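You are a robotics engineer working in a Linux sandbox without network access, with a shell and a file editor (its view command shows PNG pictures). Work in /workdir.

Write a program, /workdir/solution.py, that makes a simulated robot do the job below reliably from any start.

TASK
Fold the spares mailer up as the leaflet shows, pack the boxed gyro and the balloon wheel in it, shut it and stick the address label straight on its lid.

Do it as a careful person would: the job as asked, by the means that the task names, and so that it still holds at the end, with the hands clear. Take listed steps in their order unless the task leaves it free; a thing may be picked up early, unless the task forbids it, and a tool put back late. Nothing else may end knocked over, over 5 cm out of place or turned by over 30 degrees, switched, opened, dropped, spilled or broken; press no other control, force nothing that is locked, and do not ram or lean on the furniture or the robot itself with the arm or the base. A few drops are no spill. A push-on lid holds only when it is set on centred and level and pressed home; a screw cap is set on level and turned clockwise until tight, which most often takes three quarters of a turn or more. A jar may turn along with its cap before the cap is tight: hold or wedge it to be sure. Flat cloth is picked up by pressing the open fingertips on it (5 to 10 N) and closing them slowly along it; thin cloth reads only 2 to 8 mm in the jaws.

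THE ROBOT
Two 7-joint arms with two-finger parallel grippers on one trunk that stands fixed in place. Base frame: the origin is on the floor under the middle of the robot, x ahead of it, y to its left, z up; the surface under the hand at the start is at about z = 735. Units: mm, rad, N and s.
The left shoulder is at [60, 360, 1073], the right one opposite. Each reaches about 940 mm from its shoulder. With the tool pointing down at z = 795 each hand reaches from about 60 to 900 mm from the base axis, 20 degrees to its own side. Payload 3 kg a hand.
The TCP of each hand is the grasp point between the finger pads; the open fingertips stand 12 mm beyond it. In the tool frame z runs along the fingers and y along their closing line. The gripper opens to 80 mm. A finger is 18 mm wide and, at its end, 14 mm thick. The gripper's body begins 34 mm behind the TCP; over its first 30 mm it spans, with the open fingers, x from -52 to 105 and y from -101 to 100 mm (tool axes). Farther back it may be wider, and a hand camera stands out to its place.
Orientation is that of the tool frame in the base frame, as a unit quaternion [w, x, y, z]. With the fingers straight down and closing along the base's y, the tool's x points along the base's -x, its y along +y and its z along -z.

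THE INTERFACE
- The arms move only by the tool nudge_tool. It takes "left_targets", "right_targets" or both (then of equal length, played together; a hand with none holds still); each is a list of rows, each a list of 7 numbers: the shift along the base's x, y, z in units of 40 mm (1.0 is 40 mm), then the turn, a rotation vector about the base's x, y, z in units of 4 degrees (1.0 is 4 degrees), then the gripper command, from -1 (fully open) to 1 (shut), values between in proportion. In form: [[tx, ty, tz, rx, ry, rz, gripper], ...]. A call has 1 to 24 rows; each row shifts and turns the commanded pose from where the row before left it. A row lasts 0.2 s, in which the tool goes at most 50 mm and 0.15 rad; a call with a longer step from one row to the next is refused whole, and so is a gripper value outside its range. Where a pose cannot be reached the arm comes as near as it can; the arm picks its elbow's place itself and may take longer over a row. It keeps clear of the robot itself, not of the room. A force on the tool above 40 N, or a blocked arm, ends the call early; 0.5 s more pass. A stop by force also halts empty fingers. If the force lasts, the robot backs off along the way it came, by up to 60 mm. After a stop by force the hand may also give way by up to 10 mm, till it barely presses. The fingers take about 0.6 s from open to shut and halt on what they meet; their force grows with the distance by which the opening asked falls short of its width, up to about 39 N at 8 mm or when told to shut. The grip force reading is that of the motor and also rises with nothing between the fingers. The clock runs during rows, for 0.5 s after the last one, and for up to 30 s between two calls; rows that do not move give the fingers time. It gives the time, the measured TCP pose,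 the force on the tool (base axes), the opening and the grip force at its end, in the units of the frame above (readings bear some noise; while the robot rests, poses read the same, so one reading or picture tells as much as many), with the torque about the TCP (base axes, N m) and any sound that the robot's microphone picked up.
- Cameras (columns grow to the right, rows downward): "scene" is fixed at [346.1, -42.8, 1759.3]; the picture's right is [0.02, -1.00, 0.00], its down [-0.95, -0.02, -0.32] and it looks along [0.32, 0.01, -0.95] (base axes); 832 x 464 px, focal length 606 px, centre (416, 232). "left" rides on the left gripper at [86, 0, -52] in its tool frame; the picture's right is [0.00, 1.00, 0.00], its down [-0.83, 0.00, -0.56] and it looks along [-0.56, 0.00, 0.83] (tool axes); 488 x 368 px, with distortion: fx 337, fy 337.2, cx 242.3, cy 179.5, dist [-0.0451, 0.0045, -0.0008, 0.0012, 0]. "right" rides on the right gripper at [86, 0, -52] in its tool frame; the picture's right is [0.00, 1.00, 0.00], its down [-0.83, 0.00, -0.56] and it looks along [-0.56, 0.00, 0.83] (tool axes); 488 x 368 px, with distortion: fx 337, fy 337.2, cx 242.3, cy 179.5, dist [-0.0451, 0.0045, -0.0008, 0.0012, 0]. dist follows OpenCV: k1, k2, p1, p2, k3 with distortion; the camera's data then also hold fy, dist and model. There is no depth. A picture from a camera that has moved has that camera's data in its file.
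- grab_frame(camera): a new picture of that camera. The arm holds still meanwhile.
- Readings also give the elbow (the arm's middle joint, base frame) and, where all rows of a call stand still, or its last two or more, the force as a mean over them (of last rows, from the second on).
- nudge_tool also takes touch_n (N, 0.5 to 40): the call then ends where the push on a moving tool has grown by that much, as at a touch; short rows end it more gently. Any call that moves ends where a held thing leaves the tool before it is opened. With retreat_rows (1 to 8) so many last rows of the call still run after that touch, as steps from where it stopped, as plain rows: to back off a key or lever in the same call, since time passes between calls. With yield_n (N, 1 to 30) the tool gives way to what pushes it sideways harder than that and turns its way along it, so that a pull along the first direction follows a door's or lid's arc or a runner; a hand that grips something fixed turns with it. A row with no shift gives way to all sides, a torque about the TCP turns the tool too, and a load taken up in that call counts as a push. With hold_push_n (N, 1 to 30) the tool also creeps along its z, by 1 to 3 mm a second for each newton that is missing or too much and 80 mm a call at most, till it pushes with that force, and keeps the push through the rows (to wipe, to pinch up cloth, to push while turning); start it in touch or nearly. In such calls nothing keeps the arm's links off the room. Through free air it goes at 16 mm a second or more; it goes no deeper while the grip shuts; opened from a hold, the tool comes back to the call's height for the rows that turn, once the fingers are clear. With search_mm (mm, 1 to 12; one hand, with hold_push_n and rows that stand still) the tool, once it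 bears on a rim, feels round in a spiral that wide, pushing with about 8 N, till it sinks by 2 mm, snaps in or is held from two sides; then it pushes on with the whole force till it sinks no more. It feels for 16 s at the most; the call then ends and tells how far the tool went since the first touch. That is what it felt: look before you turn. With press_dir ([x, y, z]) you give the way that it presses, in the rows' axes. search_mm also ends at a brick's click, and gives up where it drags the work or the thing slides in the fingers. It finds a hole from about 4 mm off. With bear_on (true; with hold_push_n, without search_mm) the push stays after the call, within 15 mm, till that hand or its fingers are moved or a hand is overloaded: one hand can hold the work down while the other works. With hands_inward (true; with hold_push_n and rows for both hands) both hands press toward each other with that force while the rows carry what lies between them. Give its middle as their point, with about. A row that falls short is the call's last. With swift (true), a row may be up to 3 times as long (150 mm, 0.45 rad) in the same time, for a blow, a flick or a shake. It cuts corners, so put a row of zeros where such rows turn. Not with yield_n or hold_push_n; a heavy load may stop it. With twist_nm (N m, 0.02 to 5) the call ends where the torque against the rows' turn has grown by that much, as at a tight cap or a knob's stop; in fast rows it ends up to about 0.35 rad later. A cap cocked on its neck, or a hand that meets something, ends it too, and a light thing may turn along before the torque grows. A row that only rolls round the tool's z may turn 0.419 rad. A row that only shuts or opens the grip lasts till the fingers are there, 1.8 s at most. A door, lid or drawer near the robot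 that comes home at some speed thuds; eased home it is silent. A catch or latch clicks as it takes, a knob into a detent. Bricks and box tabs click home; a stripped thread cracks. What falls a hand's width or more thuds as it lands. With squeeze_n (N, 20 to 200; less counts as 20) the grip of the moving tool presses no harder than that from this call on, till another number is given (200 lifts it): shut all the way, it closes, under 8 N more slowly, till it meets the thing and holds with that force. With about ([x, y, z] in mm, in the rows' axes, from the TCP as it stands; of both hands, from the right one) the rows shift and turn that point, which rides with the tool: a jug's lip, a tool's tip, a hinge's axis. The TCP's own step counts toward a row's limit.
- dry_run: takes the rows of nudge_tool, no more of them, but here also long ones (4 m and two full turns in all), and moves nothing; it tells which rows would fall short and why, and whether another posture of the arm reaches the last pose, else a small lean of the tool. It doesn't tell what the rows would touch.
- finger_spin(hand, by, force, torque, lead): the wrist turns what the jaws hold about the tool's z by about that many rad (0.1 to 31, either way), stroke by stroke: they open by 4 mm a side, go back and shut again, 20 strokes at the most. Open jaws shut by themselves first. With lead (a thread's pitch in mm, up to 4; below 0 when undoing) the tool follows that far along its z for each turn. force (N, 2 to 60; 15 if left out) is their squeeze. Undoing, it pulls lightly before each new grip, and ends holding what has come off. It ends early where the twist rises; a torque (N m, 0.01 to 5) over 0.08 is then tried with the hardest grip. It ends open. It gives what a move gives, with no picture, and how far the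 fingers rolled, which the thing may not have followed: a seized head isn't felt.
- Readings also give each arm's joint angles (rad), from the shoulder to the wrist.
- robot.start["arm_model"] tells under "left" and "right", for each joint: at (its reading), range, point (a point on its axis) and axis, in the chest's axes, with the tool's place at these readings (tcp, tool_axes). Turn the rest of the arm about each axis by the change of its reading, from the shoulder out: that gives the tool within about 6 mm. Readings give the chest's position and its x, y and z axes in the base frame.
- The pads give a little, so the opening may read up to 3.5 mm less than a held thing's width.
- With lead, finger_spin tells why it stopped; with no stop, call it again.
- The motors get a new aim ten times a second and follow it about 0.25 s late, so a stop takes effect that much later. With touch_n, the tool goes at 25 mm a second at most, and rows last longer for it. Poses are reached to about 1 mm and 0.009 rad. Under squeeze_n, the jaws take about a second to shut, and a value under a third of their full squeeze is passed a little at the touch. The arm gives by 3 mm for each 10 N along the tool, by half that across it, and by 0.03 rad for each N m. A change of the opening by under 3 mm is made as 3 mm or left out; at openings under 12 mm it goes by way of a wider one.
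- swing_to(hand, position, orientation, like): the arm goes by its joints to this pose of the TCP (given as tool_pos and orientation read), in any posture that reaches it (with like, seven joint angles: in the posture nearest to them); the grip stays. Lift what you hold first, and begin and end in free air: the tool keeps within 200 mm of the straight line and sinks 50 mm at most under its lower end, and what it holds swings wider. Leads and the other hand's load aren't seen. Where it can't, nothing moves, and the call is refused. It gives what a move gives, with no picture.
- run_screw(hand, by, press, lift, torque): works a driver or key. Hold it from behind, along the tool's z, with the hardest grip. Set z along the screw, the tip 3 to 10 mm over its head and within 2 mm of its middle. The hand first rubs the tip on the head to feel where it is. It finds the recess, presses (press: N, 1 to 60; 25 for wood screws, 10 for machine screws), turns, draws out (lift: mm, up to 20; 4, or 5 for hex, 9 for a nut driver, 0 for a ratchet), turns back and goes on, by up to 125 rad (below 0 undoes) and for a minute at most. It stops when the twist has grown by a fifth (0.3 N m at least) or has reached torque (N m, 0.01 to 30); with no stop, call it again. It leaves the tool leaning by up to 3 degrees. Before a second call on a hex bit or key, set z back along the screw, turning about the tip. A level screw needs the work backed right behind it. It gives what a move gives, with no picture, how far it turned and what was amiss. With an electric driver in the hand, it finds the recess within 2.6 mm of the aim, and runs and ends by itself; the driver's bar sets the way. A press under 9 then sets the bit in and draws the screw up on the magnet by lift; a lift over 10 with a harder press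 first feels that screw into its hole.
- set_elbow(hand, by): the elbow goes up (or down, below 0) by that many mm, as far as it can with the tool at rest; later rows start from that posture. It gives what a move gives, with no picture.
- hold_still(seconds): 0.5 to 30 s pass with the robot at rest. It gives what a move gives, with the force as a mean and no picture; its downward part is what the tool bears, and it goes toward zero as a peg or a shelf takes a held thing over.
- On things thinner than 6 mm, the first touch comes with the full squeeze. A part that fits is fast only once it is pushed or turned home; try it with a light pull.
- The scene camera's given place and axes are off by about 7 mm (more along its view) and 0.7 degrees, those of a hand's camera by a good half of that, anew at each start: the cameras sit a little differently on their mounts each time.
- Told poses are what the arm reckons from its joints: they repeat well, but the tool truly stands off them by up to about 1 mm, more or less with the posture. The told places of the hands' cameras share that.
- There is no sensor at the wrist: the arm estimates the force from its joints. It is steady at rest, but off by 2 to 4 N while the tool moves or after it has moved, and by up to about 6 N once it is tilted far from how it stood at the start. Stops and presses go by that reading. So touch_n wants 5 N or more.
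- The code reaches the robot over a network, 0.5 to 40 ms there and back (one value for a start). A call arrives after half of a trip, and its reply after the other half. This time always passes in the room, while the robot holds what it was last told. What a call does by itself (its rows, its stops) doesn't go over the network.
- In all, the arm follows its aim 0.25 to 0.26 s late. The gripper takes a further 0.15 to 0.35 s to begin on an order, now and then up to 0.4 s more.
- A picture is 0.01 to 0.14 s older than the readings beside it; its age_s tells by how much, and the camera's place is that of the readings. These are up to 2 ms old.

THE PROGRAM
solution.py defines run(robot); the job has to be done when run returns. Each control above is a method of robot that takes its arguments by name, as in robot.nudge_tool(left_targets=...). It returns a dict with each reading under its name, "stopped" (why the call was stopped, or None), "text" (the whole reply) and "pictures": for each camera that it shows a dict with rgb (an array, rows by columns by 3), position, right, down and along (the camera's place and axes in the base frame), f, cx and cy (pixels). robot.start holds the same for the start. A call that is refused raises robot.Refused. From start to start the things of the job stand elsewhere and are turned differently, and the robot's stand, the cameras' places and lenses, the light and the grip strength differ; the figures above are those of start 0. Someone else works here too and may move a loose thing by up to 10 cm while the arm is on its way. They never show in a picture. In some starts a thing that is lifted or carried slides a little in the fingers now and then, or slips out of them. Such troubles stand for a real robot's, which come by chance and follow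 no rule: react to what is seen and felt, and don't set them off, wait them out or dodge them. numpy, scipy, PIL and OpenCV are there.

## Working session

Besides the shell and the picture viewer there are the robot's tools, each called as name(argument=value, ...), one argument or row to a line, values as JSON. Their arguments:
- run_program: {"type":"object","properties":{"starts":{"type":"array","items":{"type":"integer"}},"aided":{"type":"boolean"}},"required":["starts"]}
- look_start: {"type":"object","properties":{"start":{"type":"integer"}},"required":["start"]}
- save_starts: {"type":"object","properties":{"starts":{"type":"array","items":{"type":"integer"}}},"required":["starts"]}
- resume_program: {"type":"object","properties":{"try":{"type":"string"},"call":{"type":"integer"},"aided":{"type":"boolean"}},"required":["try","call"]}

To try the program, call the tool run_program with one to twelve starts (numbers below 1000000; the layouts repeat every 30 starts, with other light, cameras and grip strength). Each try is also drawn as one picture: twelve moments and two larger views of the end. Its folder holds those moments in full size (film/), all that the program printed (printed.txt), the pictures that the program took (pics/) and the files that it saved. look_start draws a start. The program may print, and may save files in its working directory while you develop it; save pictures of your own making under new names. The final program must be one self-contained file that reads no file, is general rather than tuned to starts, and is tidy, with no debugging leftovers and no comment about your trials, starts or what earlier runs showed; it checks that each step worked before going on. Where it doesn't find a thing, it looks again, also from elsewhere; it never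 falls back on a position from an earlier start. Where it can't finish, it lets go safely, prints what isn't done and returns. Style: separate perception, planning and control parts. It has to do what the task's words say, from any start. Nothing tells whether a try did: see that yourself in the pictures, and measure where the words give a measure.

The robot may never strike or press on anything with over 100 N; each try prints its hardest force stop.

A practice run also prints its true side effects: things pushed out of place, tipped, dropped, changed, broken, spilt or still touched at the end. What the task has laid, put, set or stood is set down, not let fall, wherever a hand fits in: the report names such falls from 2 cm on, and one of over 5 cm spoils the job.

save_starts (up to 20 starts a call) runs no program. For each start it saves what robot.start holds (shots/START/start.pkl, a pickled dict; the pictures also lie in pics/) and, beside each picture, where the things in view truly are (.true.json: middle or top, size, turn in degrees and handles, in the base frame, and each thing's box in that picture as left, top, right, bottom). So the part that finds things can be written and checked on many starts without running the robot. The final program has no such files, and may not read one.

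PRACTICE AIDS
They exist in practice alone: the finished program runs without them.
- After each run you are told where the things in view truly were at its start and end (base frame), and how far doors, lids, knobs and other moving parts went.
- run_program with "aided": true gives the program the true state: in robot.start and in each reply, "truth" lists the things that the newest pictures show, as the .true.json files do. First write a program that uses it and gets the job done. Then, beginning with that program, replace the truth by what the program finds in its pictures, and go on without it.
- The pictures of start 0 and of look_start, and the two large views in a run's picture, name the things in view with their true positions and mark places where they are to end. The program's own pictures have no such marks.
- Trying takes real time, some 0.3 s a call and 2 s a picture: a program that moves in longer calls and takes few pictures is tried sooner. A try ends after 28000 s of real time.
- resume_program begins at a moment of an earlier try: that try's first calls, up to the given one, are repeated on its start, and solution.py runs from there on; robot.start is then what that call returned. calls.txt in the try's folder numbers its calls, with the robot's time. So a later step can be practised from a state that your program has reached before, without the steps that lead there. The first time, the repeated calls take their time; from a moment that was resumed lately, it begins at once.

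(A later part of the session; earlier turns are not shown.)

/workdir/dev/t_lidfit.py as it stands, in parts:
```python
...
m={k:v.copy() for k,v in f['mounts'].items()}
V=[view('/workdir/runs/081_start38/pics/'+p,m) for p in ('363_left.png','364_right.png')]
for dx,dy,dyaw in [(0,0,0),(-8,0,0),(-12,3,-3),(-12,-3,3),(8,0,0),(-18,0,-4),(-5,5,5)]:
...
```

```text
truly, parts that move: spares mailer right front ear turns from 90 (shut) to 0 (open) degrees: -0 at the start, -0 to 161 on the way, 89.5 at the end; spares mailer right wall top turns from 90 (shut) to 0 (open) degrees: -0 at the start, -0 to 90.8 on the way, 88.5 at the end; spares mailer right inner wall turns from 90 (shut) to 0 (open) degrees: -0 at the start, -0 to 133.3 on the way, 90.8 at the end; spares mailer right outer wall turns from 90 (shut) to 0 (open) degrees: 0 at the start, -0.1 to 90.6 on the way, 89.5 at the end; spares mailer right back ear turns from 90 (shut) to 0 (open) degrees: 0 at the start, -33.2 to 157.7 on the way, 89.5 at the end; spares mailer left inner wall turns from 90 (shut) to 0 (open) degrees: -0 at the start, -0 to 110 on the way, 89.2 at the end; spares mailer front wall turns from 90 (shut) to 0 (open) degrees: 0 at the start, 0 to 91.6 on the way, 89.4 at the end; spares mailer left wall top turns from 90 (shut) to 0 (open) degrees: -0 at the start, -0 to 98.5 on the way, 90.1 at the end
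The mailer is packed, shut and labelled.

start 127: the program ran to its end; ended at 699 s after 407 calls; force stops 0; side effects: none; picture: runs/091_start127/film.png
truly, at the start (base frame, mm): spares mailer middle [561.0, -114.0, 748.0], turned -90.0 degrees; boxed gyro middle [707.0, 183.0, 755.0], turned -75.0 degrees; spares mailer inside top [565.0, -114.0, 750.0], turned -90.0 degrees; balloon wheel middle [552.0, 171.0, 755.0], turned -55.0 degrees; address label middle [649.0, -459.0, 822.0], turned -90.0 degrees; spares mailer right wall top middle [562.0, -274.0, 748.0], turned to -0.0 degrees (shut 90.0, open 0.0); spares mailer right inner wall middle [562.0, -306.0, 748.0], turned to -0.0 degrees (shut 90.0, open 0.0); spares mailer right outer wall middle [562.0, -242.0, 748.0], turned to 0.0 degrees (shut 90.0, open 0.0); spares mailer right back ear middle [646.0, -234.0, 748.0], turned to 0.0 degrees (shut 90.0, open 0.0); spares mailer right front ear middle [477.0, -235.0, 748.0], turned to -0.0 degrees (shut 90.0, open 0.0); label feeder middle [687.0, -459.0, 784.0], turned -90.0 degrees; spares mailer right lid wing middle [732.0, -222.0, 748.0], turned to 0.0 degrees (shut 90.0, open 0.0); spares mailer back wall middle [646.0, -114.0, 748.0], turned to -0.0 degrees (shut 90.0, open 0.0); black project board middle [644.0, -114.0, 741.0], turned -90.0 degrees; spares mailer front wall middle [475.0, -115.0, 748.0], turned to 0.0 degrees (shut 90.0, open 0.0); spares mailer lid middle [730.0, -113.0, 748.0], turned to 0.0 degrees (shut 90.0, open 0.0)
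truly, at the end (base frame, mm): address label middle [509.0, -134.0, 806.0], turned -87.0 degrees; spares mailer left wall top middle [503.0, -17.0, 807.0], turned to 89.5 degrees (shut 90.0, open 0.0); spares mailer right wall top middle [511.0, -208.0, 807.0], turned to 88.5 degrees (shut 90.0, open 0.0); spares mailer left lid wing middle [504.0, -30.0, 783.0], turned to 103.3 degrees (shut 90.0, open 0.0); spares mailer left outer wall middle [503.0, -14.0, 778.0], turned to 89.5 degrees (shut 90.0, open 0.0); spares mailer left inner wall middle [503.0, -21.0, 778.0], turned to 89.8 degrees (shut 90.0, open 0.0); spares mailer right lid wing middle [511.0, -195.0, 783.0], turned to 101.7 degrees (shut 90.0, open 0.0); spares mailer right outer wall middle [511.0, -211.0, 778.0], turned to 89.5 degrees (shut 90.0, open 0.0); spares mailer right inner wall middle [511.0, -204.0, 778.0], turned to 90.8 degrees (shut 90.0, open 0.0); spares mailer lid middle [508.0, -112.0, 804.0], turned to 91.5 degrees (shut 90.0, open 0.0); spares mailer back wall middle [563.0, -110.0, 778.0], turned to 90.9 degrees (shut 90.0, open 0.0); spares mailer front wall middle [450.0, -115.0, 777.0], turned to 89.3 degrees (shut 90.0, open 0.0); spares mailer tuck flap middle [453.0, -115.0, 776.0], turned to 88.0 degrees (shut 90.0, open 0.0); black project board middle [644.0, -114.0, 741.0], turned -90.0 degrees; label feeder middle [693.0, -459.0, 784.0], turned -89.0 degrees
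truly, parts that move: spares mailer right wall top turns from 90 (shut) to 0 (open) degrees: -0 at the start, -0.1 to 91.2 on the way, 88.5 at the end; spares mailer right inner wall turns from 90 (shut) to 0 (open) degrees: -0 at the start, -0 to 134 on the way, 90.8 at the end; spares mailer right outer wall turns from 90 (shut) to 0 (open) degrees: 0 at the start, 0 to 90.6 on the way, 89.5 at the end; spares mailer right back ear turns from 90 (shut) to 0 (open) degrees: 0 at the start, -31.2 to 158.7 on the way, 89.5 at the end; spares mailer right front ear turns from 90 (shut) to 0 (open) degrees: -0 at the start, -0 to 165.9 on the way, 89.5 at the end; spares mailer right lid wing turns from 90 (shut) to 0 (open) degrees: 0 at the start, 0 to 172 on the way, 101.7 at the end; spares mailer back wall turns from 90 (shut) to 0 (open) degrees: -0 at the start, -0 to 154.6 on the way, 90.9 at the end; spares mailer front wall turns from 90 (shut) to 0 (open) degrees: 0 at the start, 0 to 91.6 on the way, 89.3 at the end
The mailer is packed, shut and labelled.

start 128: the program ran to its end; ended at 656 s after 403 calls; force stops 0; side effects: none; picture: runs/091_start128/film.png
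truly, at the start (base frame, mm): spares mailer middle [573.0, -46.0, 748.0], turned -90.0 degrees; boxed gyro middle [716.0, 206.0, 755.0], turned -113.0 degrees; spares mailer inside top [577.0, -46.0, 750.0], turned -90.0 degrees; balloon wheel middle [619.0, 309.0, 755.0], turned 16.0 degrees; address label middle [659.0, -391.0, 822.0], turned -90.0 degrees; spares mailer left inner wall middle [573.0, 146.0, 748.0], turned to -0.0 degrees (shut 90.0, open 0.0); label feeder middle [697.0, -391.0, 784.0], turned -90.0 degrees; spares mailer left wall top middle [573.0, 114.0, 748.0], turned to -0.0 degrees (shut 90.0, open 0.0); spares mailer left outer wall middle [573.0, 82.0, 748.0], turned to 0.0 degrees (shut 90.0, open 0.0); spares mailer left front ear middle [489.0, 74.0, 748.0], turned to -0.0 degrees (shut 90.0, open 0.0); spares mailer right inner wall middle [573.0, -237.0, 748.0], turned to -0.0 degrees (shut 90.0, open 0.0); spares mailer right wall top middle [573.0, -206.0, 748.0], turned to -0.0 degrees (shut 90.0, open 0.0); spares mailer left back ear middle [657.0, 74.0, 748.0], turned to 0.0 degrees (shut 90.0, open 0.0); spares mailer right outer wall middle [573.0, -173.0, 748.0], turned to 0.0 degrees (shut 90.0, open 0.0); spares mailer right back ear middle [657.0, -166.0, 748.0], turned to 0.0 degrees (shut 90.0, open 0.0); spares mailer right front ear middle [489.0, -166.0, 748.0], turned to -0.0 degrees (shut 90.0, open 0.0)
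truly, at the end (base frame, mm): address label middle [535.0, -62.0, 806.0], turned -87.0 degrees; spares mailer left wall top middle [530.0, 54.0, 807.0], turned to 89.9 degrees (shut 90.0, open 0.0); spares mailer right wall top middle [537.0, -137.0, 807.0], turned to 89.5 degrees (shut 90.0, open 0.0); spares mailer left lid wing middle [532.0, 40.0, 783.0], turned to 103.3 degrees (shut 90.0, open 0.0); spares mailer left outer wall middle [530.0, 57.0, 778.0], turned to 89.5 degrees (shut 90.0, open 0.0); spares mailer right lid wing middle [538.0, -124.0, 783.0], turned to 101.5 degrees (shut 90.0, open 0.0); spares mailer left inner wall middle [531.0, 50.0, 778.0], turned to 89.3 degrees (shut 90.0, open 0.0); spares mailer right outer wall middle [538.0, -140.0, 778.0], turned to 89.5 degrees (shut 90.0, open 0.0); spares mailer right inner wall middle [537.0, -133.0, 778.0], turned to 89.8 degrees (shut 90.0, open 0.0); spares mailer lid middle [535.0, -42.0, 804.0], turned to 91.5 degrees (shut 90.0, open 0.0); spares mailer back wall middle [590.0, -40.0, 778.0], turned to 90.9 degrees (shut 90.0, open 0.0); spares mailer tuck flap middle [480.0, -44.0, 776.0], turned to 88.0 degrees (shut 90.0, open 0.0); spares mailer front wall middle [477.0, -44.0, 777.0], turned to 89.4 degrees (shut 90.0, open 0.0); black project board middle [657.0, -46.0, 741.0], turned -90.0 degrees; label feeder middle [700.0, -390.0, 784.0], turned -90.0 degrees
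truly, parts that move: spares mailer left inner wall turns from 90 (shut) to 0 (open) degrees: -0 at the start, -0 to 109.2 on the way, 89.3 at the end; spares mailer left wall top turns from 90 (shut) to 0 (open) degrees: -0 at the start, -0.1 to 98.6 on the way, 89.9 at the end; spares mailer left outer wall turns from 90 (shut) to 0 (open) degrees: 0 at the start, 0 to 90.5 on the way, 89.5 at the end; spares mailer left front ear turns from 90 (shut) to 0 (open) degrees: -0 at the start, -0 to 161.6 on the way, 89.6 at the end; spares mailer right inner wall turns from 90 (shut) to 0 (open) degrees: -0 at the start, -0 to 109.4 on the way, 89.8 at the end; spares mailer right wall top turns from 90 (shut) to 0 (open) degrees: -0 at the start, -0.1 to 98.2 on the way, 89.5 at the end; spares mailer left back ear turns from 90 (shut) to 0 (open) degrees: 0 at the start, -58.7 to 159.1 on the way, 89.5 at the end; spares mailer right outer wall turns from 90 (shut) to 0 (open) degrees: 0 at the start, -0.8 to 90.5 on the way, 89.5 at the end
The mailer is packed, shut and labelled.

start 129: the program ran to its end; ended at 658 s after 402 calls; force stops 0; side effects: none; picture: runs/091_start129/film.png
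truly, at the start (base frame, mm): spares mailer middle [572.0, 80.0, 748.0], turned -90.0 degrees; boxed gyro middle [706.0, 459.0, 755.0], turned 77.0 degrees; spares mailer inside top [576.0, 80.0, 750.0], turned -90.0 degrees; balloon wheel middle [667.0, 334.0, 755.0], turned 144.0 degrees; address label middle [658.0, -265.0, 822.0], turned -90.0 degrees; spares mailer left inner wall middle [572.0, 272.0, 748.0], turned to -0.0 degrees (shut 90.0, open 0.0); spares mailer left front ear middle [488.0, 200.0, 748.0], turned to -0.0 degrees (shut 90.0, open 0.0); spares mailer right front ear middle [488.0, -40.0, 748.0], turned to -0.0 degrees (shut 90.0, open 0.0); spares mailer left wall top middle [572.0, 240.0, 748.0], turned to -0.0 degrees (shut 90.0, open 0.0); spares mailer right outer wall middle [572.0, -48.0, 748.0], turned to 0.0 degrees (shut 90.0, open 0.0); spares mailer right wall top middle [572.0, -80.0, 748.0], turned to -0.0 degrees (shut 90.0, open 0.0); spares mailer left outer wall middle [572.0, 208.0, 748.0], turned to 0.0 degrees (shut 90.0, open 0.0); spares mailer right inner wall middle [572.0, -112.0, 748.0], turned to -0.0 degrees (shut 90.0, open 0.0); spares mailer front wall middle [487.0, 80.0, 748.0], turned to 0.0 degrees (shut 90.0, open 0.0); spares mailer right back ear middle [656.0, -40.0, 748.0], turned to 0.0 degrees (shut 90.0, open 0.0); spares mailer left back ear middle [656.0, 200.0, 748.0], turned to 0.0 degrees (shut 90.0, open 0.0)
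truly, at the end (base frame, mm): address label middle [537.0, 71.0, 806.0], turned -89.0 degrees; spares mailer left wall top middle [534.0, 186.0, 807.0], turned to 89.2 degrees (shut 90.0, open 0.0); spares mailer right wall top middle [537.0, -5.0, 807.0], turned to 88.0 degrees (shut 90.0, open 0.0); spares mailer left lid wing middle [535.0, 172.0, 783.0], turned to 103.3 degrees (shut 90.0, open 0.0); spares mailer right lid wing middle [538.0, 8.0, 783.0], turned to 101.6 degrees (shut 90.0, open 0.0); spares mailer left outer wall middle [534.0, 189.0, 778.0], turned to 89.5 degrees (shut 90.0, open 0.0); spares mailer right outer wall middle [538.0, -8.0, 778.0], turned to 89.5 degrees (shut 90.0, open 0.0); spares mailer left inner wall middle [534.0, 182.0, 778.0], turned to 90.1 degrees (shut 90.0, open 0.0); spares mailer right inner wall middle [537.0, -1.0, 778.0], turned to 91.3 degrees (shut 90.0, open 0.0); spares mailer lid middle [536.0, 90.0, 804.0], turned to 91.5 degrees (shut 90.0, open 0.0); spares mailer back wall middle [592.0, 91.0, 778.0], turned to 90.9 degrees (shut 90.0, open 0.0); spares mailer tuck flap middle [482.0, 89.0, 776.0], turned to 88.0 degrees (shut 90.0, open 0.0); spares mailer front wall middle [479.0, 89.0, 777.0], turned to 89.3 degrees (shut 90.0, open 0.0); black project board middle [656.0, 80.0, 741.0], turned -90.0 degrees; label feeder middle [700.0, -265.0, 784.0], turned -90.0 degrees
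truly, parts that move: spares mailer left inner wall turns from 90 (shut) to 0 (open) degrees: -0 at the start, -0 to 111.1 on the way, 90.1 at the end; spares mailer left front ear turns from 90 (shut) to 0 (open) degrees: -0 at the start, -0 to 162.2 on the way, 89.5 at the end; spares mailer right front ear turns from 90 (shut) to 0 (open) degrees: -0 at the start, -0 to 162.1 on the way, 89.5 at the end; spares mailer left wall top turns from 90 (shut) to 0 (open) degrees: -0 at the start, -0.1 to 98.7 on the way, 89.2 at the end; spares mailer right outer wall turns from 90 (shut) to 0 (open) degrees: 0 at the start, 0 to 90.6 on the way, 89.5 at the end; spares mailer right wall top turns from 90 (shut) to 0 (open) degrees: -0 at the start, -0.1 to 90.4 on the way, 88 at the end; spares mailer left outer wall turns from 90 (shut) to 0 (open) degrees: 0 at the start, 0 to 90.5 on the way, 89.5 at the end; spares mailer right inner wall turns from 90 (shut) to 0 (open) degrees: -0 at the start, -0 to 134 on the way, 91.3 at the end
The mailer is packed, shut and labelled.

start 130: the program ran to its end; ended at 668 s after 407 calls; force stops 0; side effects: none; picture: runs/091_start130/film.png
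truly, at the start (base frame, mm): spares mailer middle [569.0, -21.0, 748.0], turned -90.0 degrees; boxed gyro middle [717.0, 258.0, 755.0], turned -135.0 degrees; spares mailer inside top [573.0, -21.0, 750.0], turned -90.0 degrees; balloon wheel middle [678.0, 359.0, 755.0], turned 7.0 degrees; address label middle [653.0, -366.0, 822.0], turned -90.0 degrees; spares mailer right inner wall middle [568.0, -213.0, 748.0], turned to -0.0 degrees (shut 90.0, open 0.0); spares mailer right wall top middle [568.0, -181.0, 748.0], turned to -0.0 degrees (shut 90.0, open 0.0); spares mailer right outer wall middle [568.0, -148.0, 748.0], turned to 0.0 degrees (shut 90.0, open 0.0); spares mailer right front ear middle [484.0, -140.0, 748.0], turned to -0.0 degrees (shut 90.0, open 0.0); spares mailer right back ear middle [652.0, -141.0, 748.0], turned to 0.0 degrees (shut 90.0, open 0.0); label feeder middle [691.0, -366.0, 784.0], turned -90.0 degrees; spares mailer left inner wall middle [569.0, 171.0, 748.0], turned to -0.0 degrees (shut 90.0, open 0.0); spares mailer left front ear middle [485.0, 99.0, 748.0], turned to -0.0 degrees (shut 90.0, open 0.0); spares mailer left wall top middle [569.0, 139.0, 748.0], turned to -0.0 degrees (shut 90.0, open 0.0); spares mailer left outer wall middle [569.0, 107.0, 748.0], turned to 0.0 degrees (shut 90.0, open 0.0); spares mailer right lid wing middle [739.0, -130.0, 748.0], turned to 0.0 degrees (shut 90.0, open 0.0)
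truly, at the end (base frame, mm): spares mailer middle [540.0, -17.0, 748.0], turned -88.0 degrees; address label middle [543.0, -36.0, 806.0], turned -88.0 degrees; spares mailer left wall top middle [536.0, 79.0, 807.0], turned to 89.7 degrees (shut 90.0, open 0.0); spares mailer right wall top middle [544.0, -112.0, 807.0], turned to 88.6 degrees (shut 90.0, open 0.0); spares mailer left lid wing middle [537.0, 66.0, 783.0], turned to 103.3 degrees (shut 90.0, open 0.0); spares mailer left outer wall middle [536.0, 82.0, 778.0], turned to 89.5 degrees (shut 90.0, open 0.0); spares mailer right lid wing middle [544.0, -99.0, 783.0], turned to 101.6 degrees (shut 90.0, open 0.0); spares mailer left inner wall middle [536.0, 75.0, 778.0], turned to 89.6 degrees (shut 90.0, open 0.0); spares mailer right outer wall middle [544.0, -115.0, 778.0], turned to 89.5 degrees (shut 90.0, open 0.0); spares mailer right inner wall middle [544.0, -108.0, 778.0], turned to 90.7 degrees (shut 90.0, open 0.0); spares mailer lid middle [541.0, -16.0, 804.0], turned to 91.5 degrees (shut 90.0, open 0.0); spares mailer back wall middle [596.0, -14.0, 778.0], turned to 90.9 degrees (shut 90.0, open 0.0); spares mailer tuck flap middle [486.0, -19.0, 776.0], turned to 88.0 degrees (shut 90.0, open 0.0); spares mailer front wall middle [483.0, -19.0, 777.0], turned to 89.4 degrees (shut 90.0, open 0.0); black project board middle [652.0, -21.0, 741.0], turned -90.0 degrees; label feeder middle [692.0, -367.0, 784.0], turned -90.0 degrees
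truly, parts that move: spares mailer right inner wall turns from 90 (shut) to 0 (open) degrees: -0 at the start, -0 to 135 on the way, 90.7 at the end; spares mailer right wall top turns from 90 (shut) to 0 (open) degrees: -0 at the start, -0.1 to 91.2 on the way, 88.6 at the end; spares mailer right outer wall turns from 90 (shut) to 0 (open) degrees: 0 at the start, 0 to 90.6 on the way, 89.5 at the end; spares mailer right front ear turns from 90 (shut) to 0 (open) degrees: -0 at the start, -0 to 159.8 on the way, 89.5 at the end; spares mailer right back ear turns from 90 (shut) to 0 (open) degrees: 0 at the start, -32.9 to 158.1 on the way, 89.5 at the end; spares mailer left inner wall turns from 90 (shut) to 0 (open) degrees: -0 at the start, -0 to 108.8 on the way, 89.6 at the end; spares mailer left front ear turns from 90 (shut) to 0 (open) degrees: -0 at the start, -0 to 159 on the way, 89.5 at the end; spares mailer left wall top turns from 90 (shut) to 0 (open) degrees: -0 at the start, -0 to 98.4 on the way, 89.7 at the end
The mailer is packed, shut and labelled.

start 131: the program ran to its end; ended at 661 s after 408 calls; force stops 0; side effects: none; picture: runs/091_start131/film.png
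truly, at the start (base frame, mm): spares mailer middle [565.0, -52.0, 748.0], turned -89.0 degrees; boxed gyro middle [722.0, 215.0, 755.0], turned 144.0 degrees; spares mailer inside top [569.0, -52.0, 750.0], turned -89.0 degrees; balloon wheel middle [573.0, 301.0, 755.0], turned -17.0 degrees; address label middle [655.0, -396.0, 822.0], turned -89.0 degrees; spares mailer left inner wall middle [562.0, 139.0, 748.0], turned to -0.0 degrees (shut 90.0, open 0.0); spares mailer right inner wall middle [567.0, -244.0, 748.0], turned to -0.0 degrees (shut 90.0, open 0.0); spares mailer right wall top middle [567.0, -212.0, 748.0], turned to -0.0 degrees (shut 90.0, open 0.0); spares mailer right front ear middle [482.0, -173.0, 748.0], turned to -0.0 degrees (shut 90.0, open 0.0); spares mailer left wall top middle [563.0, 108.0, 748.0], turned to -0.0 degrees (shut 90.0, open 0.0); spares mailer right outer wall middle [566.0, -180.0, 748.0], turned to 0.0 degrees (shut 90.0, open 0.0); spares mailer left front ear middle [479.0, 67.0, 748.0], turned to -0.0 degrees (shut 90.0, open 0.0); spares mailer left outer wall middle [563.0, 75.0, 748.0], turned to 0.0 degrees (shut 90.0, open 0.0); spares mailer right back ear middle [650.0, -171.0, 748.0], turned to 0.0 degrees (shut 90.0, open 0.0); label feeder middle [693.0, -396.0, 784.0], turned -89.0 degrees; spares mailer left back ear middle [647.0, 69.0, 748.0], turned to 0.0 degrees (shut 90.0, open 0.0)
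truly, at the end (base frame, mm): address label middle [534.0, -68.0, 806.0], turned -88.0 degrees; spares mailer left wall top middle [530.0, 49.0, 807.0], turned to 89.2 degrees (shut 90.0, open 0.0); spares mailer right wall top middle [535.0, -142.0, 807.0], turned to 88.6 degrees (shut 90.0, open 0.0); spares mailer left lid wing middle [531.0, 36.0, 783.0], turned to 103.1 degrees (shut 90.0, open 0.0); spares mailer right lid wing middle [535.0, -129.0, 783.0], turned to 101.4 degrees (shut 90.0, open 0.0); spares mailer left outer wall middle [530.0, 52.0, 778.0], turned to 89.5 degrees (shut 90.0, open 0.0); spares mailer right outer wall middle [535.0, -145.0, 778.0], turned to 89.5 degrees (shut 90.0, open 0.0); spares mailer left inner wall middle [530.0, 45.0, 778.0], turned to 90.1 degrees (shut 90.0, open 0.0); spares mailer right inner wall middle [535.0, -138.0, 778.0], turned to 90.7 degrees (shut 90.0, open 0.0); spares mailer lid middle [533.0, -46.0, 804.0], turned to 91.5 degrees (shut 90.0, open 0.0); spares mailer back wall middle [589.0, -45.0, 778.0], turned to 90.9 degrees (shut 90.0, open 0.0); spares mailer tuck flap middle [479.0, -48.0, 776.0], turned to 88.0 degrees (shut 90.0, open 0.0); spares mailer front wall middle [476.0, -48.0, 777.0], turned to 89.4 degrees (shut 90.0, open 0.0); black project board middle [648.0, -51.0, 741.0], turned -89.0 degrees; label feeder middle [696.0, -395.0, 784.0], turned -89.0 degrees
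truly, parts that move: spares mailer left inner wall turns from 90 (shut) to 0 (open) degrees: -0 at the start, -0 to 109.6 on the way, 90.1 at the end; spares mailer right inner wall turns from 90 (shut) to 0 (open) degrees: -0 at the start, -0 to 134.8 on the way, 90.7 at the end; spares mailer right wall top turns from 90 (shut) to 0 (open) degrees: -0 at the start, -0 to 90.9 on the way, 88.6 at the end; spares mailer right front ear turns from 90 (shut) to 0 (open) degrees: -0 at the start, -0 to 163.8 on the way, 89.5 at the end; spares mailer left wall top turns from 90 (shut) to 0 (open) degrees: -0 at the start, -0 to 98.6 on the way, 89.2 at the end; spares mailer right outer wall turns from 90 (shut) to 0 (open) degrees: 0 at the start, -0.2 to 90.6 on the way, 89.5 at the end; spares mailer left front ear turns from 90 (shut) to 0 (open) degrees: -0 at the start, -0 to 163.4 on the way, 89.7 at the end; spares mailer left outer wall turns from 90 (shut) to 0 (open) degrees: 0 at the start, 0 to 90.5 on the way, 89.5 at the end
The mailer is packed, shut and labelled.

start 132: the program ran to its end; ended at 663 s after 405 calls; force stops 0; side effects: none; picture: runs/091_start132/film.png
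truly, at the start (base frame, mm): spares mailer middle [561.0, -74.0, 748.0], turned -90.0 degrees; boxed gyro middle [698.0, 294.0, 755.0], turned -172.0 degrees; spares mailer inside top [565.0, -74.0, 750.0], turned -90.0 degrees; balloon wheel middle [502.0, 265.0, 755.0], turned 32.0 degrees; address label middle [649.0, -418.0, 822.0], turned -90.0 degrees; spares mailer left inner wall middle [559.0, 118.0, 748.0], turned to -0.0 degrees (shut 90.0, open 0.0); spares mailer left wall top middle [559.0, 86.0, 748.0], turned to -0.0 degrees (shut 90.0, open 0.0); spares mailer left outer wall middle [560.0, 54.0, 748.0], turned to 0.0 degrees (shut 90.0, open 0.0); spares mailer left back ear middle [644.0, 46.0, 748.0], turned to 0.0 degrees (shut 90.0, open 0.0); spares mailer right wall top middle [562.0, -234.0, 748.0], turned to -0.0 degrees (shut 90.0, open 0.0); spares mailer right outer wall middle [562.0, -201.0, 748.0], turned to 0.0 degrees (shut 90.0, open 0.0); spares mailer right inner wall middle [562.0, -266.0, 748.0], turned to -0.0 degrees (shut 90.0, open 0.0); spares mailer right front ear middle [477.0, -194.0, 748.0], turned to -0.0 degrees (shut 90.0, open 0.0); spares mailer right back ear middle [646.0, -193.0, 748.0], turned to 0.0 degrees (shut 90.0, open 0.0); spares mailer left front ear middle [476.0, 45.0, 748.0], turned to -0.0 degrees (shut 90.0, open 0.0); spares mailer left lid wing middle [730.0, 36.0, 748.0], turned to 0.0 degrees (shut 90.0, open 0.0)
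truly, at the end (base frame, mm): address label middle [527.0, -91.0, 806.0], turned -88.0 degrees; spares mailer left wall top middle [522.0, 26.0, 807.0], turned to 88.9 degrees (shut 90.0, open 0.0); spares mailer right wall top middle [528.0, -164.0, 807.0], turned to 89.1 degrees (shut 90.0, open 0.0); spares mailer left lid wing middle [523.0, 13.0, 783.0], turned to 103.3 degrees (shut 90.0, open 0.0); spares mailer left outer wall middle [522.0, 29.0, 778.0], turned to 89.5 degrees (shut 90.0, open 0.0); spares mailer left inner wall middle [522.0, 22.0, 778.0], turned to 90.4 degrees (shut 90.0, open 0.0); spares mailer right lid wing middle [528.0, -152.0, 783.0], turned to 101.5 degrees (shut 90.0, open 0.0); spares mailer right outer wall middle [528.0, -168.0, 778.0], turned to 89.5 degrees (shut 90.0, open 0.0); spares mailer right inner wall middle [527.0, -161.0, 778.0], turned to 90.2 degrees (shut 90.0, open 0.0); spares mailer lid middle [525.0, -69.0, 804.0], turned to 91.5 degrees (shut 90.0, open 0.0); spares mailer back wall middle [581.0, -68.0, 778.0], turned to 90.9 degrees (shut 90.0, open 0.0); spares mailer tuck flap middle [471.0, -71.0, 776.0], turned to 88.0 degrees (shut 90.0, open 0.0); spares mailer front wall middle [468.0, -71.0, 777.0], turned to 89.3 degrees (shut 90.0, open 0.0); black project board middle [644.0, -74.0, 741.0], turned -90.0 degrees; label feeder middle [688.0, -418.0, 784.0], turned -90.0 degrees
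truly, parts that move: spares mailer left inner wall turns from 90 (shut) to 0 (open) degrees: -0 at the start, -0 to 134.7 on the way, 90.4 at the end; spares mailer left wall top turns from 90 (shut) to 0 (open) degrees: -0 at the start, -0.1 to 90.8 on the way, 88.9 at the end; spares mailer left outer wall turns from 90 (shut) to 0 (open) degrees: 0 at the start, 0 to 90.6 on the way, 89.5 at the end; spares mailer left back ear turns from 90 (shut) to 0 (open) degrees: 0 at the start, -58.9 to 158.8 on the way, 89.5 at the end; spares mailer right wall top turns from 90 (shut) to 0 (open) degrees: -0 at the start, -0.1 to 90.7 on the way, 89.1 at the end; spares mailer right outer wall turns from 90 (shut) to 0 (open) degrees: 0 at the start, -0.4 to 90.6 on the way, 89.5 at the end; spares mailer right inner wall turns from 90 (shut) to 0 (open) degrees: -0 at the start, -0 to 135.1 on the way, 90.2 at the end; spares mailer right front ear turns from 90 (shut) to 0 (open) degrees: -0 at the start, -0 to 164.9 on the way, 89.5 at the end
The mailer is packed, shut and labelled.

start 133: the program ran to its end; ended at 648 s after 400 calls; force stops 0; side effects: none; picture: runs/091_start133/film.png
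truly, at the start (base frame, mm): spares mailer middle [567.0, -55.0, 748.0], turned -90.0 degrees; boxed gyro middle [726.0, 163.0, 755.0], turned 7.0 degrees; spares mailer inside top [571.0, -55.0, 750.0], turned -90.0 degrees; balloon wheel middle [681.0, 299.0, 755.0], turned -44.0 degrees; address label middle [656.0, -400.0, 822.0], turned -90.0 degrees; spares mailer right inner wall middle [569.0, -247.0, 748.0], turned to -0.0 degrees (shut 90.0, open 0.0); spares mailer right wall top middle [568.0, -215.0, 748.0], turned to -0.0 degrees (shut 90.0, open 0.0); label feeder middle [694.0, -399.0, 784.0], turned -90.0 degrees; spares mailer right outer wall middle [568.0, -183.0, 748.0], turned to 0.0 degrees (shut 90.0, open 0.0); spares mailer right back ear middle [652.0, -174.0, 748.0], turned to 0.0 degrees (shut 90.0, open 0.0); spares mailer right lid wing middle [738.0, -162.0, 748.0], turned to 0.0 degrees (shut 90.0, open 0.0); spares mailer back wall middle [653.0, -55.0, 748.0], turned to -0.0 degrees (shut 90.0, open 0.0); black project board middle [650.0, -55.0, 741.0], turned -90.0 degrees; spares mailer left inner wall middle [566.0, 137.0, 748.0], turned to -0.0 degrees (shut 90.0, open 0.0); spares mailer lid middle [737.0, -54.0, 748.0], turned to 0.0 degrees (shut 90.0, open 0.0); spares mailer front wall middle [482.0, -56.0, 748.0], turned to 0.0 degrees (shut 90.0, open 0.0)
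truly, at the end (base frame, mm): address label middle [538.0, -71.0, 806.0], turned -88.0 degrees; spares mailer left wall top middle [532.0, 46.0, 807.0], turned to 89.8 degrees (shut 90.0, open 0.0); spares mailer right wall top middle [539.0, -144.0, 807.0], turned to 88.9 degrees (shut 90.0, open 0.0); spares mailer left lid wing middle [533.0, 33.0, 783.0], turned to 103.3 degrees (shut 90.0, open 0.0); spares mailer left outer wall middle [532.0, 49.0, 778.0], turned to 89.5 degrees (shut 90.0, open 0.0); spares mailer right lid wing middle [540.0, -132.0, 783.0], turned to 101.6 degrees (shut 90.0, open 0.0); spares mailer left inner wall middle [532.0, 42.0, 778.0], turned to 89.5 degrees (shut 90.0, open 0.0); spares mailer right outer wall middle [540.0, -148.0, 778.0], turned to 89.5 degrees (shut 90.0, open 0.0); spares mailer right inner wall middle [539.0, -141.0, 778.0], turned to 90.4 degrees (shut 90.0, open 0.0); spares mailer lid middle [536.0, -49.0, 804.0], turned to 91.5 degrees (shut 90.0, open 0.0); spares mailer back wall middle [592.0, -47.0, 778.0], turned to 90.9 degrees (shut 90.0, open 0.0); spares mailer tuck flap middle [482.0, -51.0, 776.0], turned to 88.0 degrees (shut 90.0, open 0.0); spares mailer front wall middle [479.0, -52.0, 777.0], turned to 89.3 degrees (shut 90.0, open 0.0); black project board middle [651.0, -55.0, 741.0], turned -90.0 degrees; label feeder middle [698.0, -399.0, 784.0], turned -90.0 degrees
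truly, parts that move: spares mailer right inner wall turns from 90 (shut) to 0 (open) degrees: -0 at the start, -0 to 134.5 on the way, 90.4 at the end; spares mailer right wall top turns from 90 (shut) to 0 (open) degrees: -0 at the start, -0.1 to 91.1 on the way, 88.9 at the end; spares mailer right outer wall turns from 90 (shut) to 0 (open) degrees: 0 at the start, 0 to 90.6 on the way, 89.5 at the end; spares mailer right back ear turns from 90 (shut) to 0 (open) degrees: 0 at the start, -33.7 to 156.9 on the way, 89.5 at the end; spares mailer right lid wing turns from 90 (shut) to 0 (open) degrees: 0 at the start, 0 to 172 on the way, 101.6 at the end; spares mailer back wall turns from 90 (shut) to 0 (open) degrees: -0 at the start, -0 to 155.5 on the way, 90.9 at the end; spares mailer left inner wall turns from 90 (shut) to 0 (open) degrees: -0 at the start, -0 to 109.4 on the way, 89.5 at the end; spares mailer lid turns from 90 (shut) to 0 (open) degrees: 0 at the start, -48.3 to 91.5 on the way, 91.5 at the end
The mailer is packed, shut and labelled.

start 134: the program ran to its end; ended at 662 s after 402 calls; force stops 0; side effects: none; picture: runs/091_start134/film.png
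truly, at the start (base frame, mm): spares mailer middle [565.0, -51.0, 748.0], turned -90.0 degrees; boxed gyro middle [714.0, 243.0, 755.0], turned -16.0 degrees; spares mailer inside top [569.0, -51.0, 750.0], turned -90.0 degrees; balloon wheel middle [675.0, 346.0, 755.0], turned 134.0 degrees; address label middle [648.0, -397.0, 822.0], turned -90.0 degrees; spares mailer left inner wall middle [566.0, 140.0, 748.0], turned to -0.0 degrees (shut 90.0, open 0.0); spares mailer left wall top middle [566.0, 108.0, 748.0], turned to -0.0 degrees (shut 90.0, open 0.0); spares mailer left outer wall middle [566.0, 76.0, 748.0], turned to 0.0 degrees (shut 90.0, open 0.0); spares mailer left front ear middle [482.0, 69.0, 748.0], turned to -0.0 degrees (shut 90.0, open 0.0); spares mailer left back ear middle [650.0, 68.0, 748.0], turned to 0.0 degrees (shut 90.0, open 0.0); spares mailer right front ear middle [480.0, -171.0, 748.0], turned to -0.0 degrees (shut 90.0, open 0.0); spares mailer right outer wall middle [564.0, -179.0, 748.0], turned to 0.0 degrees (shut 90.0, open 0.0); spares mailer right wall top middle [564.0, -211.0, 748.0], turned to -0.0 degrees (shut 90.0, open 0.0); spares mailer right inner wall middle [563.0, -243.0, 748.0], turned to -0.0 degrees (shut 90.0, open 0.0); spares mailer front wall middle [480.0, -51.0, 748.0], turned to 0.0 degrees (shut 90.0, open 0.0); spares mailer left lid wing middle [736.0, 56.0, 748.0], turned to 0.0 degrees (shut 90.0, open 0.0)
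truly, at the end (base frame, mm): address label middle [538.0, -68.0, 806.0], turned -88.0 degrees; spares mailer left wall top middle [533.0, 49.0, 807.0], turned to 88.4 degrees (shut 90.0, open 0.0); spares mailer right wall top middle [540.0, -141.0, 807.0], turned to 88.9 degrees (shut 90.0, open 0.0); spares mailer right lid wing middle [540.0, -129.0, 783.0], turned to 101.5 degrees (shut 90.0, open 0.0); spares mailer left lid wing middle [534.0, 36.0, 783.0], turned to 103.3 degrees (shut 90.0, open 0.0); spares mailer left outer wall middle [533.0, 52.0, 778.0], turned to 89.5 degrees (shut 90.0, open 0.0); spares mailer right outer wall middle [540.0, -145.0, 778.0], turned to 89.5 degrees (shut 90.0, open 0.0); spares mailer left inner wall middle [533.0, 45.0, 778.0], turned to 90.9 degrees (shut 90.0, open 0.0); spares mailer right inner wall middle [540.0, -138.0, 778.0], turned to 90.4 degrees (shut 90.0, open 0.0); spares mailer lid middle [537.0, -46.0, 804.0], turned to 91.5 degrees (shut 90.0, open 0.0); spares mailer back wall middle [592.0, -44.0, 778.0], turned to 90.9 degrees (shut 90.0, open 0.0); spares mailer front wall middle [479.0, -48.0, 777.0], turned to 89.4 degrees (shut 90.0, open 0.0); spares mailer tuck flap middle [483.0, -48.0, 776.0], turned to 88.0 degrees (shut 90.0, open 0.0); black project board middle [648.0, -52.0, 741.0], turned -90.0 degrees; label feeder middle [687.0, -397.0, 784.0], turned -91.0 degrees
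truly, parts that move: spares mailer left inner wall turns from 90 (shut) to 0 (open) degrees: -0 at the start, -0 to 134.3 on the way, 90.9 at the end; spares mailer left wall top turns from 90 (shut) to 0 (open) degrees: -0 at the start, -0.1 to 90.6 on the way, 88.4 at the end; spares mailer left outer wall turns from 90 (shut) to 0 (open) degrees: 0 at the start, 0 to 90.6 on the way, 89.5 at the end; spares mailer left front ear turns from 90 (shut) to 0 (open) degrees: -0 at the start, -0 to 162 on the way, 89.5 at the end; spares mailer left back ear turns from 90 (shut) to 0 (open) degrees: 0 at the start, -58.3 to 160.5 on the way, 89.5 at the end; spares mailer right front ear turns from 90 (shut) to 0 (open) degrees: -0 at the start, -0 to 162.5 on the way, 89.5 at the end; spares mailer right outer wall turns from 90 (shut) to 0 (open) degrees: 0 at the start, -0.4 to 90.5 on the way, 89.5 at the end; spares mailer right wall top turns from 90 (shut) to 0 (open) degrees: -0 at the start, -0.1 to 98.8 on the way, 88.9 at the end
The mailer is packed, shut and labelled.

start 136: the program ran to its end; ended at 678 s after 408 calls; force stops 0; side effects: none; picture: runs/091_start136/film.png
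truly, at the start (base frame, mm): spares mailer middle [563.0, -77.0, 748.0], turned -90.0 degrees; boxed gyro middle [711.0, 216.0, 755.0], turned 14.0 degrees; spares mailer inside top [567.0, -77.0, 750.0], turned -90.0 degrees; balloon wheel middle [528.0, 226.0, 755.0], turned -90.0 degrees; address label middle [650.0, -422.0, 822.0], turned -90.0 degrees; spares mailer right front ear middle [479.0, -197.0, 748.0], turned to -0.0 degrees (shut 90.0, open 0.0); spares mailer right inner wall middle [564.0, -269.0, 748.0], turned to -0.0 degrees (shut 90.0, open 0.0); spares mailer right wall top middle [563.0, -237.0, 748.0], turned to -0.0 degrees (shut 90.0, open 0.0); spares mailer right outer wall middle [563.0, -205.0, 748.0], turned to 0.0 degrees (shut 90.0, open 0.0); spares mailer right back ear middle [647.0, -196.0, 748.0], turned to 0.0 degrees (shut 90.0, open 0.0); spares mailer front wall middle [477.0, -77.0, 748.0], turned to 0.0 degrees (shut 90.0, open 0.0); label feeder middle [688.0, -421.0, 784.0], turned -90.0 degrees; spares mailer left inner wall middle [562.0, 115.0, 748.0], turned to -0.0 degrees (shut 90.0, open 0.0); spares mailer back wall middle [648.0, -77.0, 748.0], turned to -0.0 degrees (shut 90.0, open 0.0); black project board middle [646.0, -77.0, 741.0], turned -90.0 degrees; spares mailer right lid wing middle [734.0, -185.0, 748.0], turned to 0.0 degrees (shut 90.0, open 0.0)
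truly, at the end (base frame, mm): address label middle [537.0, -87.0, 806.0], turned -88.0 degrees; spares mailer left wall top middle [532.0, 29.0, 807.0], turned to 89.5 degrees (shut 90.0, open 0.0); spares mailer right wall top middle [539.0, -161.0, 807.0], turned to 90.0 degrees (shut 90.0, open 0.0); spares mailer left lid wing middle [533.0, 16.0, 783.0], turned to 103.2 degrees (shut 90.0, open 0.0); spares mailer right lid wing middle [539.0, -149.0, 783.0], turned to 101.5 degrees (shut 90.0, open 0.0); spares mailer left outer wall middle [532.0, 32.0, 778.0], turned to 89.5 degrees (shut 90.0, open 0.0); spares mailer right outer wall middle [539.0, -165.0, 778.0], turned to 89.5 degrees (shut 90.0, open 0.0); spares mailer left inner wall middle [532.0, 25.0, 778.0], turned to 89.8 degrees (shut 90.0, open 0.0); spares mailer right inner wall middle [539.0, -158.0, 778.0], turned to 89.3 degrees (shut 90.0, open 0.0); spares mailer lid middle [536.0, -66.0, 804.0], turned to 91.5 degrees (shut 90.0, open 0.0); spares mailer back wall middle [591.0, -64.0, 778.0], turned to 90.9 degrees (shut 90.0, open 0.0); spares mailer tuck flap middle [482.0, -68.0, 776.0], turned to 88.0 degrees (shut 90.0, open 0.0); spares mailer front wall middle [479.0, -68.0, 777.0], turned to 89.4 degrees (shut 90.0, open 0.0); black project board middle [646.0, -77.0, 741.0], turned -90.0 degrees; label feeder middle [690.0, -421.0, 784.0], turned -90.0 degrees
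truly, parts that move: spares mailer right front ear turns from 90 (shut) to 0 (open) degrees: -0 at the start, -0 to 167.5 on the way, 89.5 at the end; spares mailer right inner wall turns from 90 (shut) to 0 (open) degrees: -0 at the start, -0 to 134.7 on the way, 89.3 at the end; spares mailer right wall top turns from 90 (shut) to 0 (open) degrees: -0 at the start, -0.1 to 91 on the way, 90 at the end; spares mailer right outer wall turns from 90 (shut) to 0 (open) degrees: 0 at the start, -0.1 to 90.6 on the way, 89.5 at the end; spares mailer right back ear turns from 90 (shut) to 0 (open) degrees: 0 at the start, -32.8 to 158.8 on the way, 89.5 at the end; spares mailer front wall turns from 90 (shut) to 0 (open) degrees: 0 at the start, 0 to 91.6 on the way, 89.4 at the end; spares mailer left inner wall turns from 90 (shut) to 0 (open) degrees: -0 at the start, -0 to 133.8 on the way, 89.8 at the end; spares mailer back wall turns from 90 (shut) to 0 (open) degrees: -0 at the start, -0 to 155.1 on the way, 90.9 at the end
The mailer is packed, shut and labelled.
```

```bash
cd /workdir && cat > dev/final_pics.py <<'EOF'
import sys,glob,json,os,cv2,numpy as np
tiles=[]
for r in sorted(glob.glob(f'/workdir/runs/{sys.argv[1]}_start*')):
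    fs=[f for f in sorted(glob.glob(r+'/pics/[0-9]*.png')) if '/000' not in f]
    n=lambda f:int(os.path.basename(f)[:3])
    # last left picture before the two-hand look that precedes the longest gap late in the run
    gaps=[(n(b)-n(a),i) for i,(a,b) in enumerate(zip(fs,fs[1:])) if n(a)>n(fs[-1])*0.6]
    i=max(gaps)[1]
    pair=[cv2.imread(f)[20:300,60:430] for f in (fs[i-2],fs[-5])]
    t=cv2.resize(np.hstack(pair),None,fx=0.66,fy=0.66,interpolation=cv2.INTER_AREA)
    cv2.putText(t,r.split('_')[-1],(4,14),0,0.5,(0,255,255),1); tiles.append(t)
while len(tiles)%3: tiles.append(0*tiles[0])
cv2.imwrite('/workdir/tmp/m.png',np.vstack([np.hstack(tiles[k:k+3]) for k in range(0,len(tiles),3)]))
EOF
python3 dev/final_pics.py 091; for r in runs/091_start127; do echo -n "${r##*_} "; ls $r/pics/*.png | xargs -n1 basename | grep -v ^000 | sed 's/_left.png/l/;s/_right.png/r/' | awk '{n=$1+0; printf "%d%s ", n-p, substr($1,4); p=n}'; echo; done; paste <(awk '{print $2-p, $4; p=$2}' runs/091_start127/calls.txt) | awk '$1>7{print NR,$0}'
```

```text
start127 3l 1r 4l 1r 3l 1r 4l 1r 5l 1r 9l 1r 25l 1r 21l 1r 31r 3r 27r 35r 16l 3l 25l 37l 14l 1r 3l 1r 4l 4l 12l 3l 4l 10l 6l 1r 40l 3l 21l 1r 3l 1r 6r 4r 5r 7r 4l 15l 15l 3l 1r 4l 1r 
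58 9.5 hold_still
239 30.5 nudge_tool
```

View /workdir/tmp/m.png

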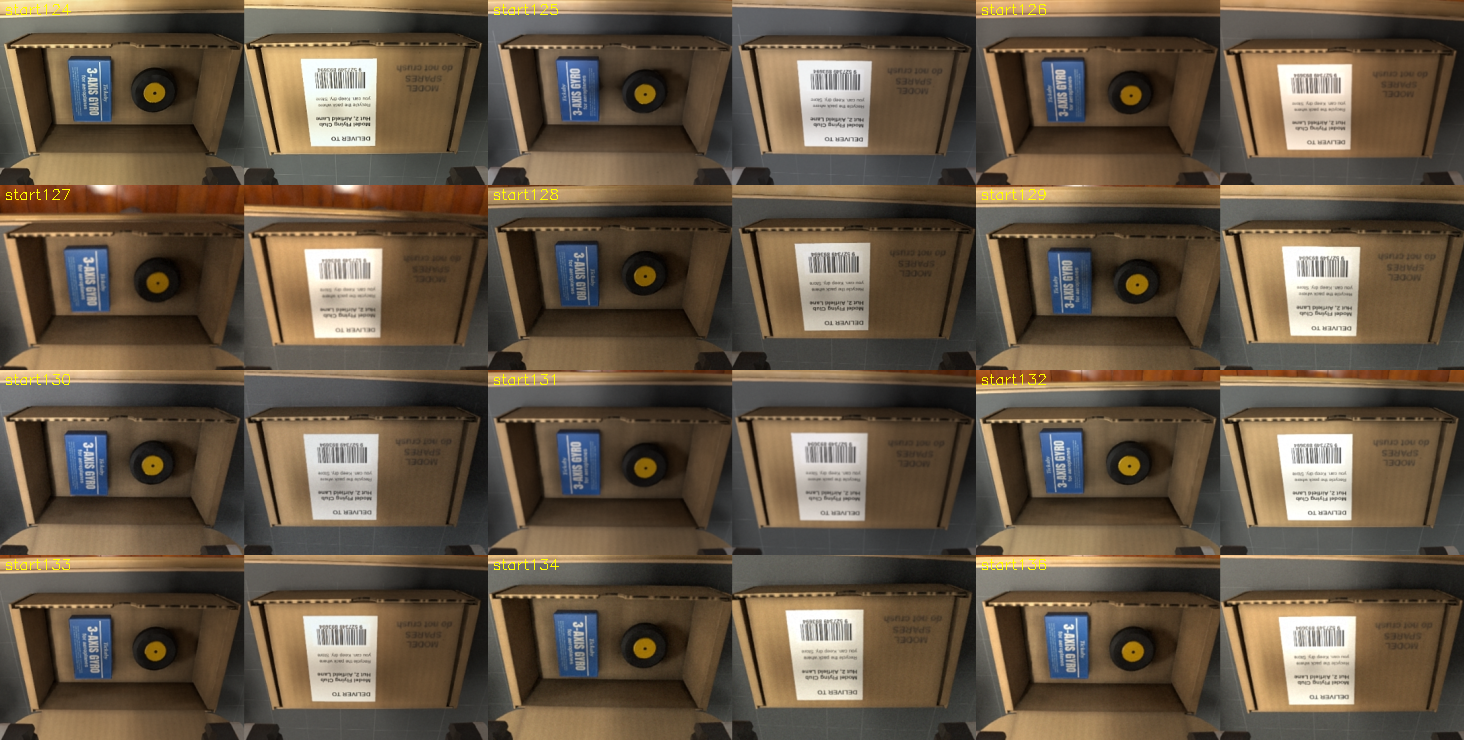

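```bash
cd /workdir; cmp solution.py tmp/v3/solution_final.py && echo same
```

```text
same
```

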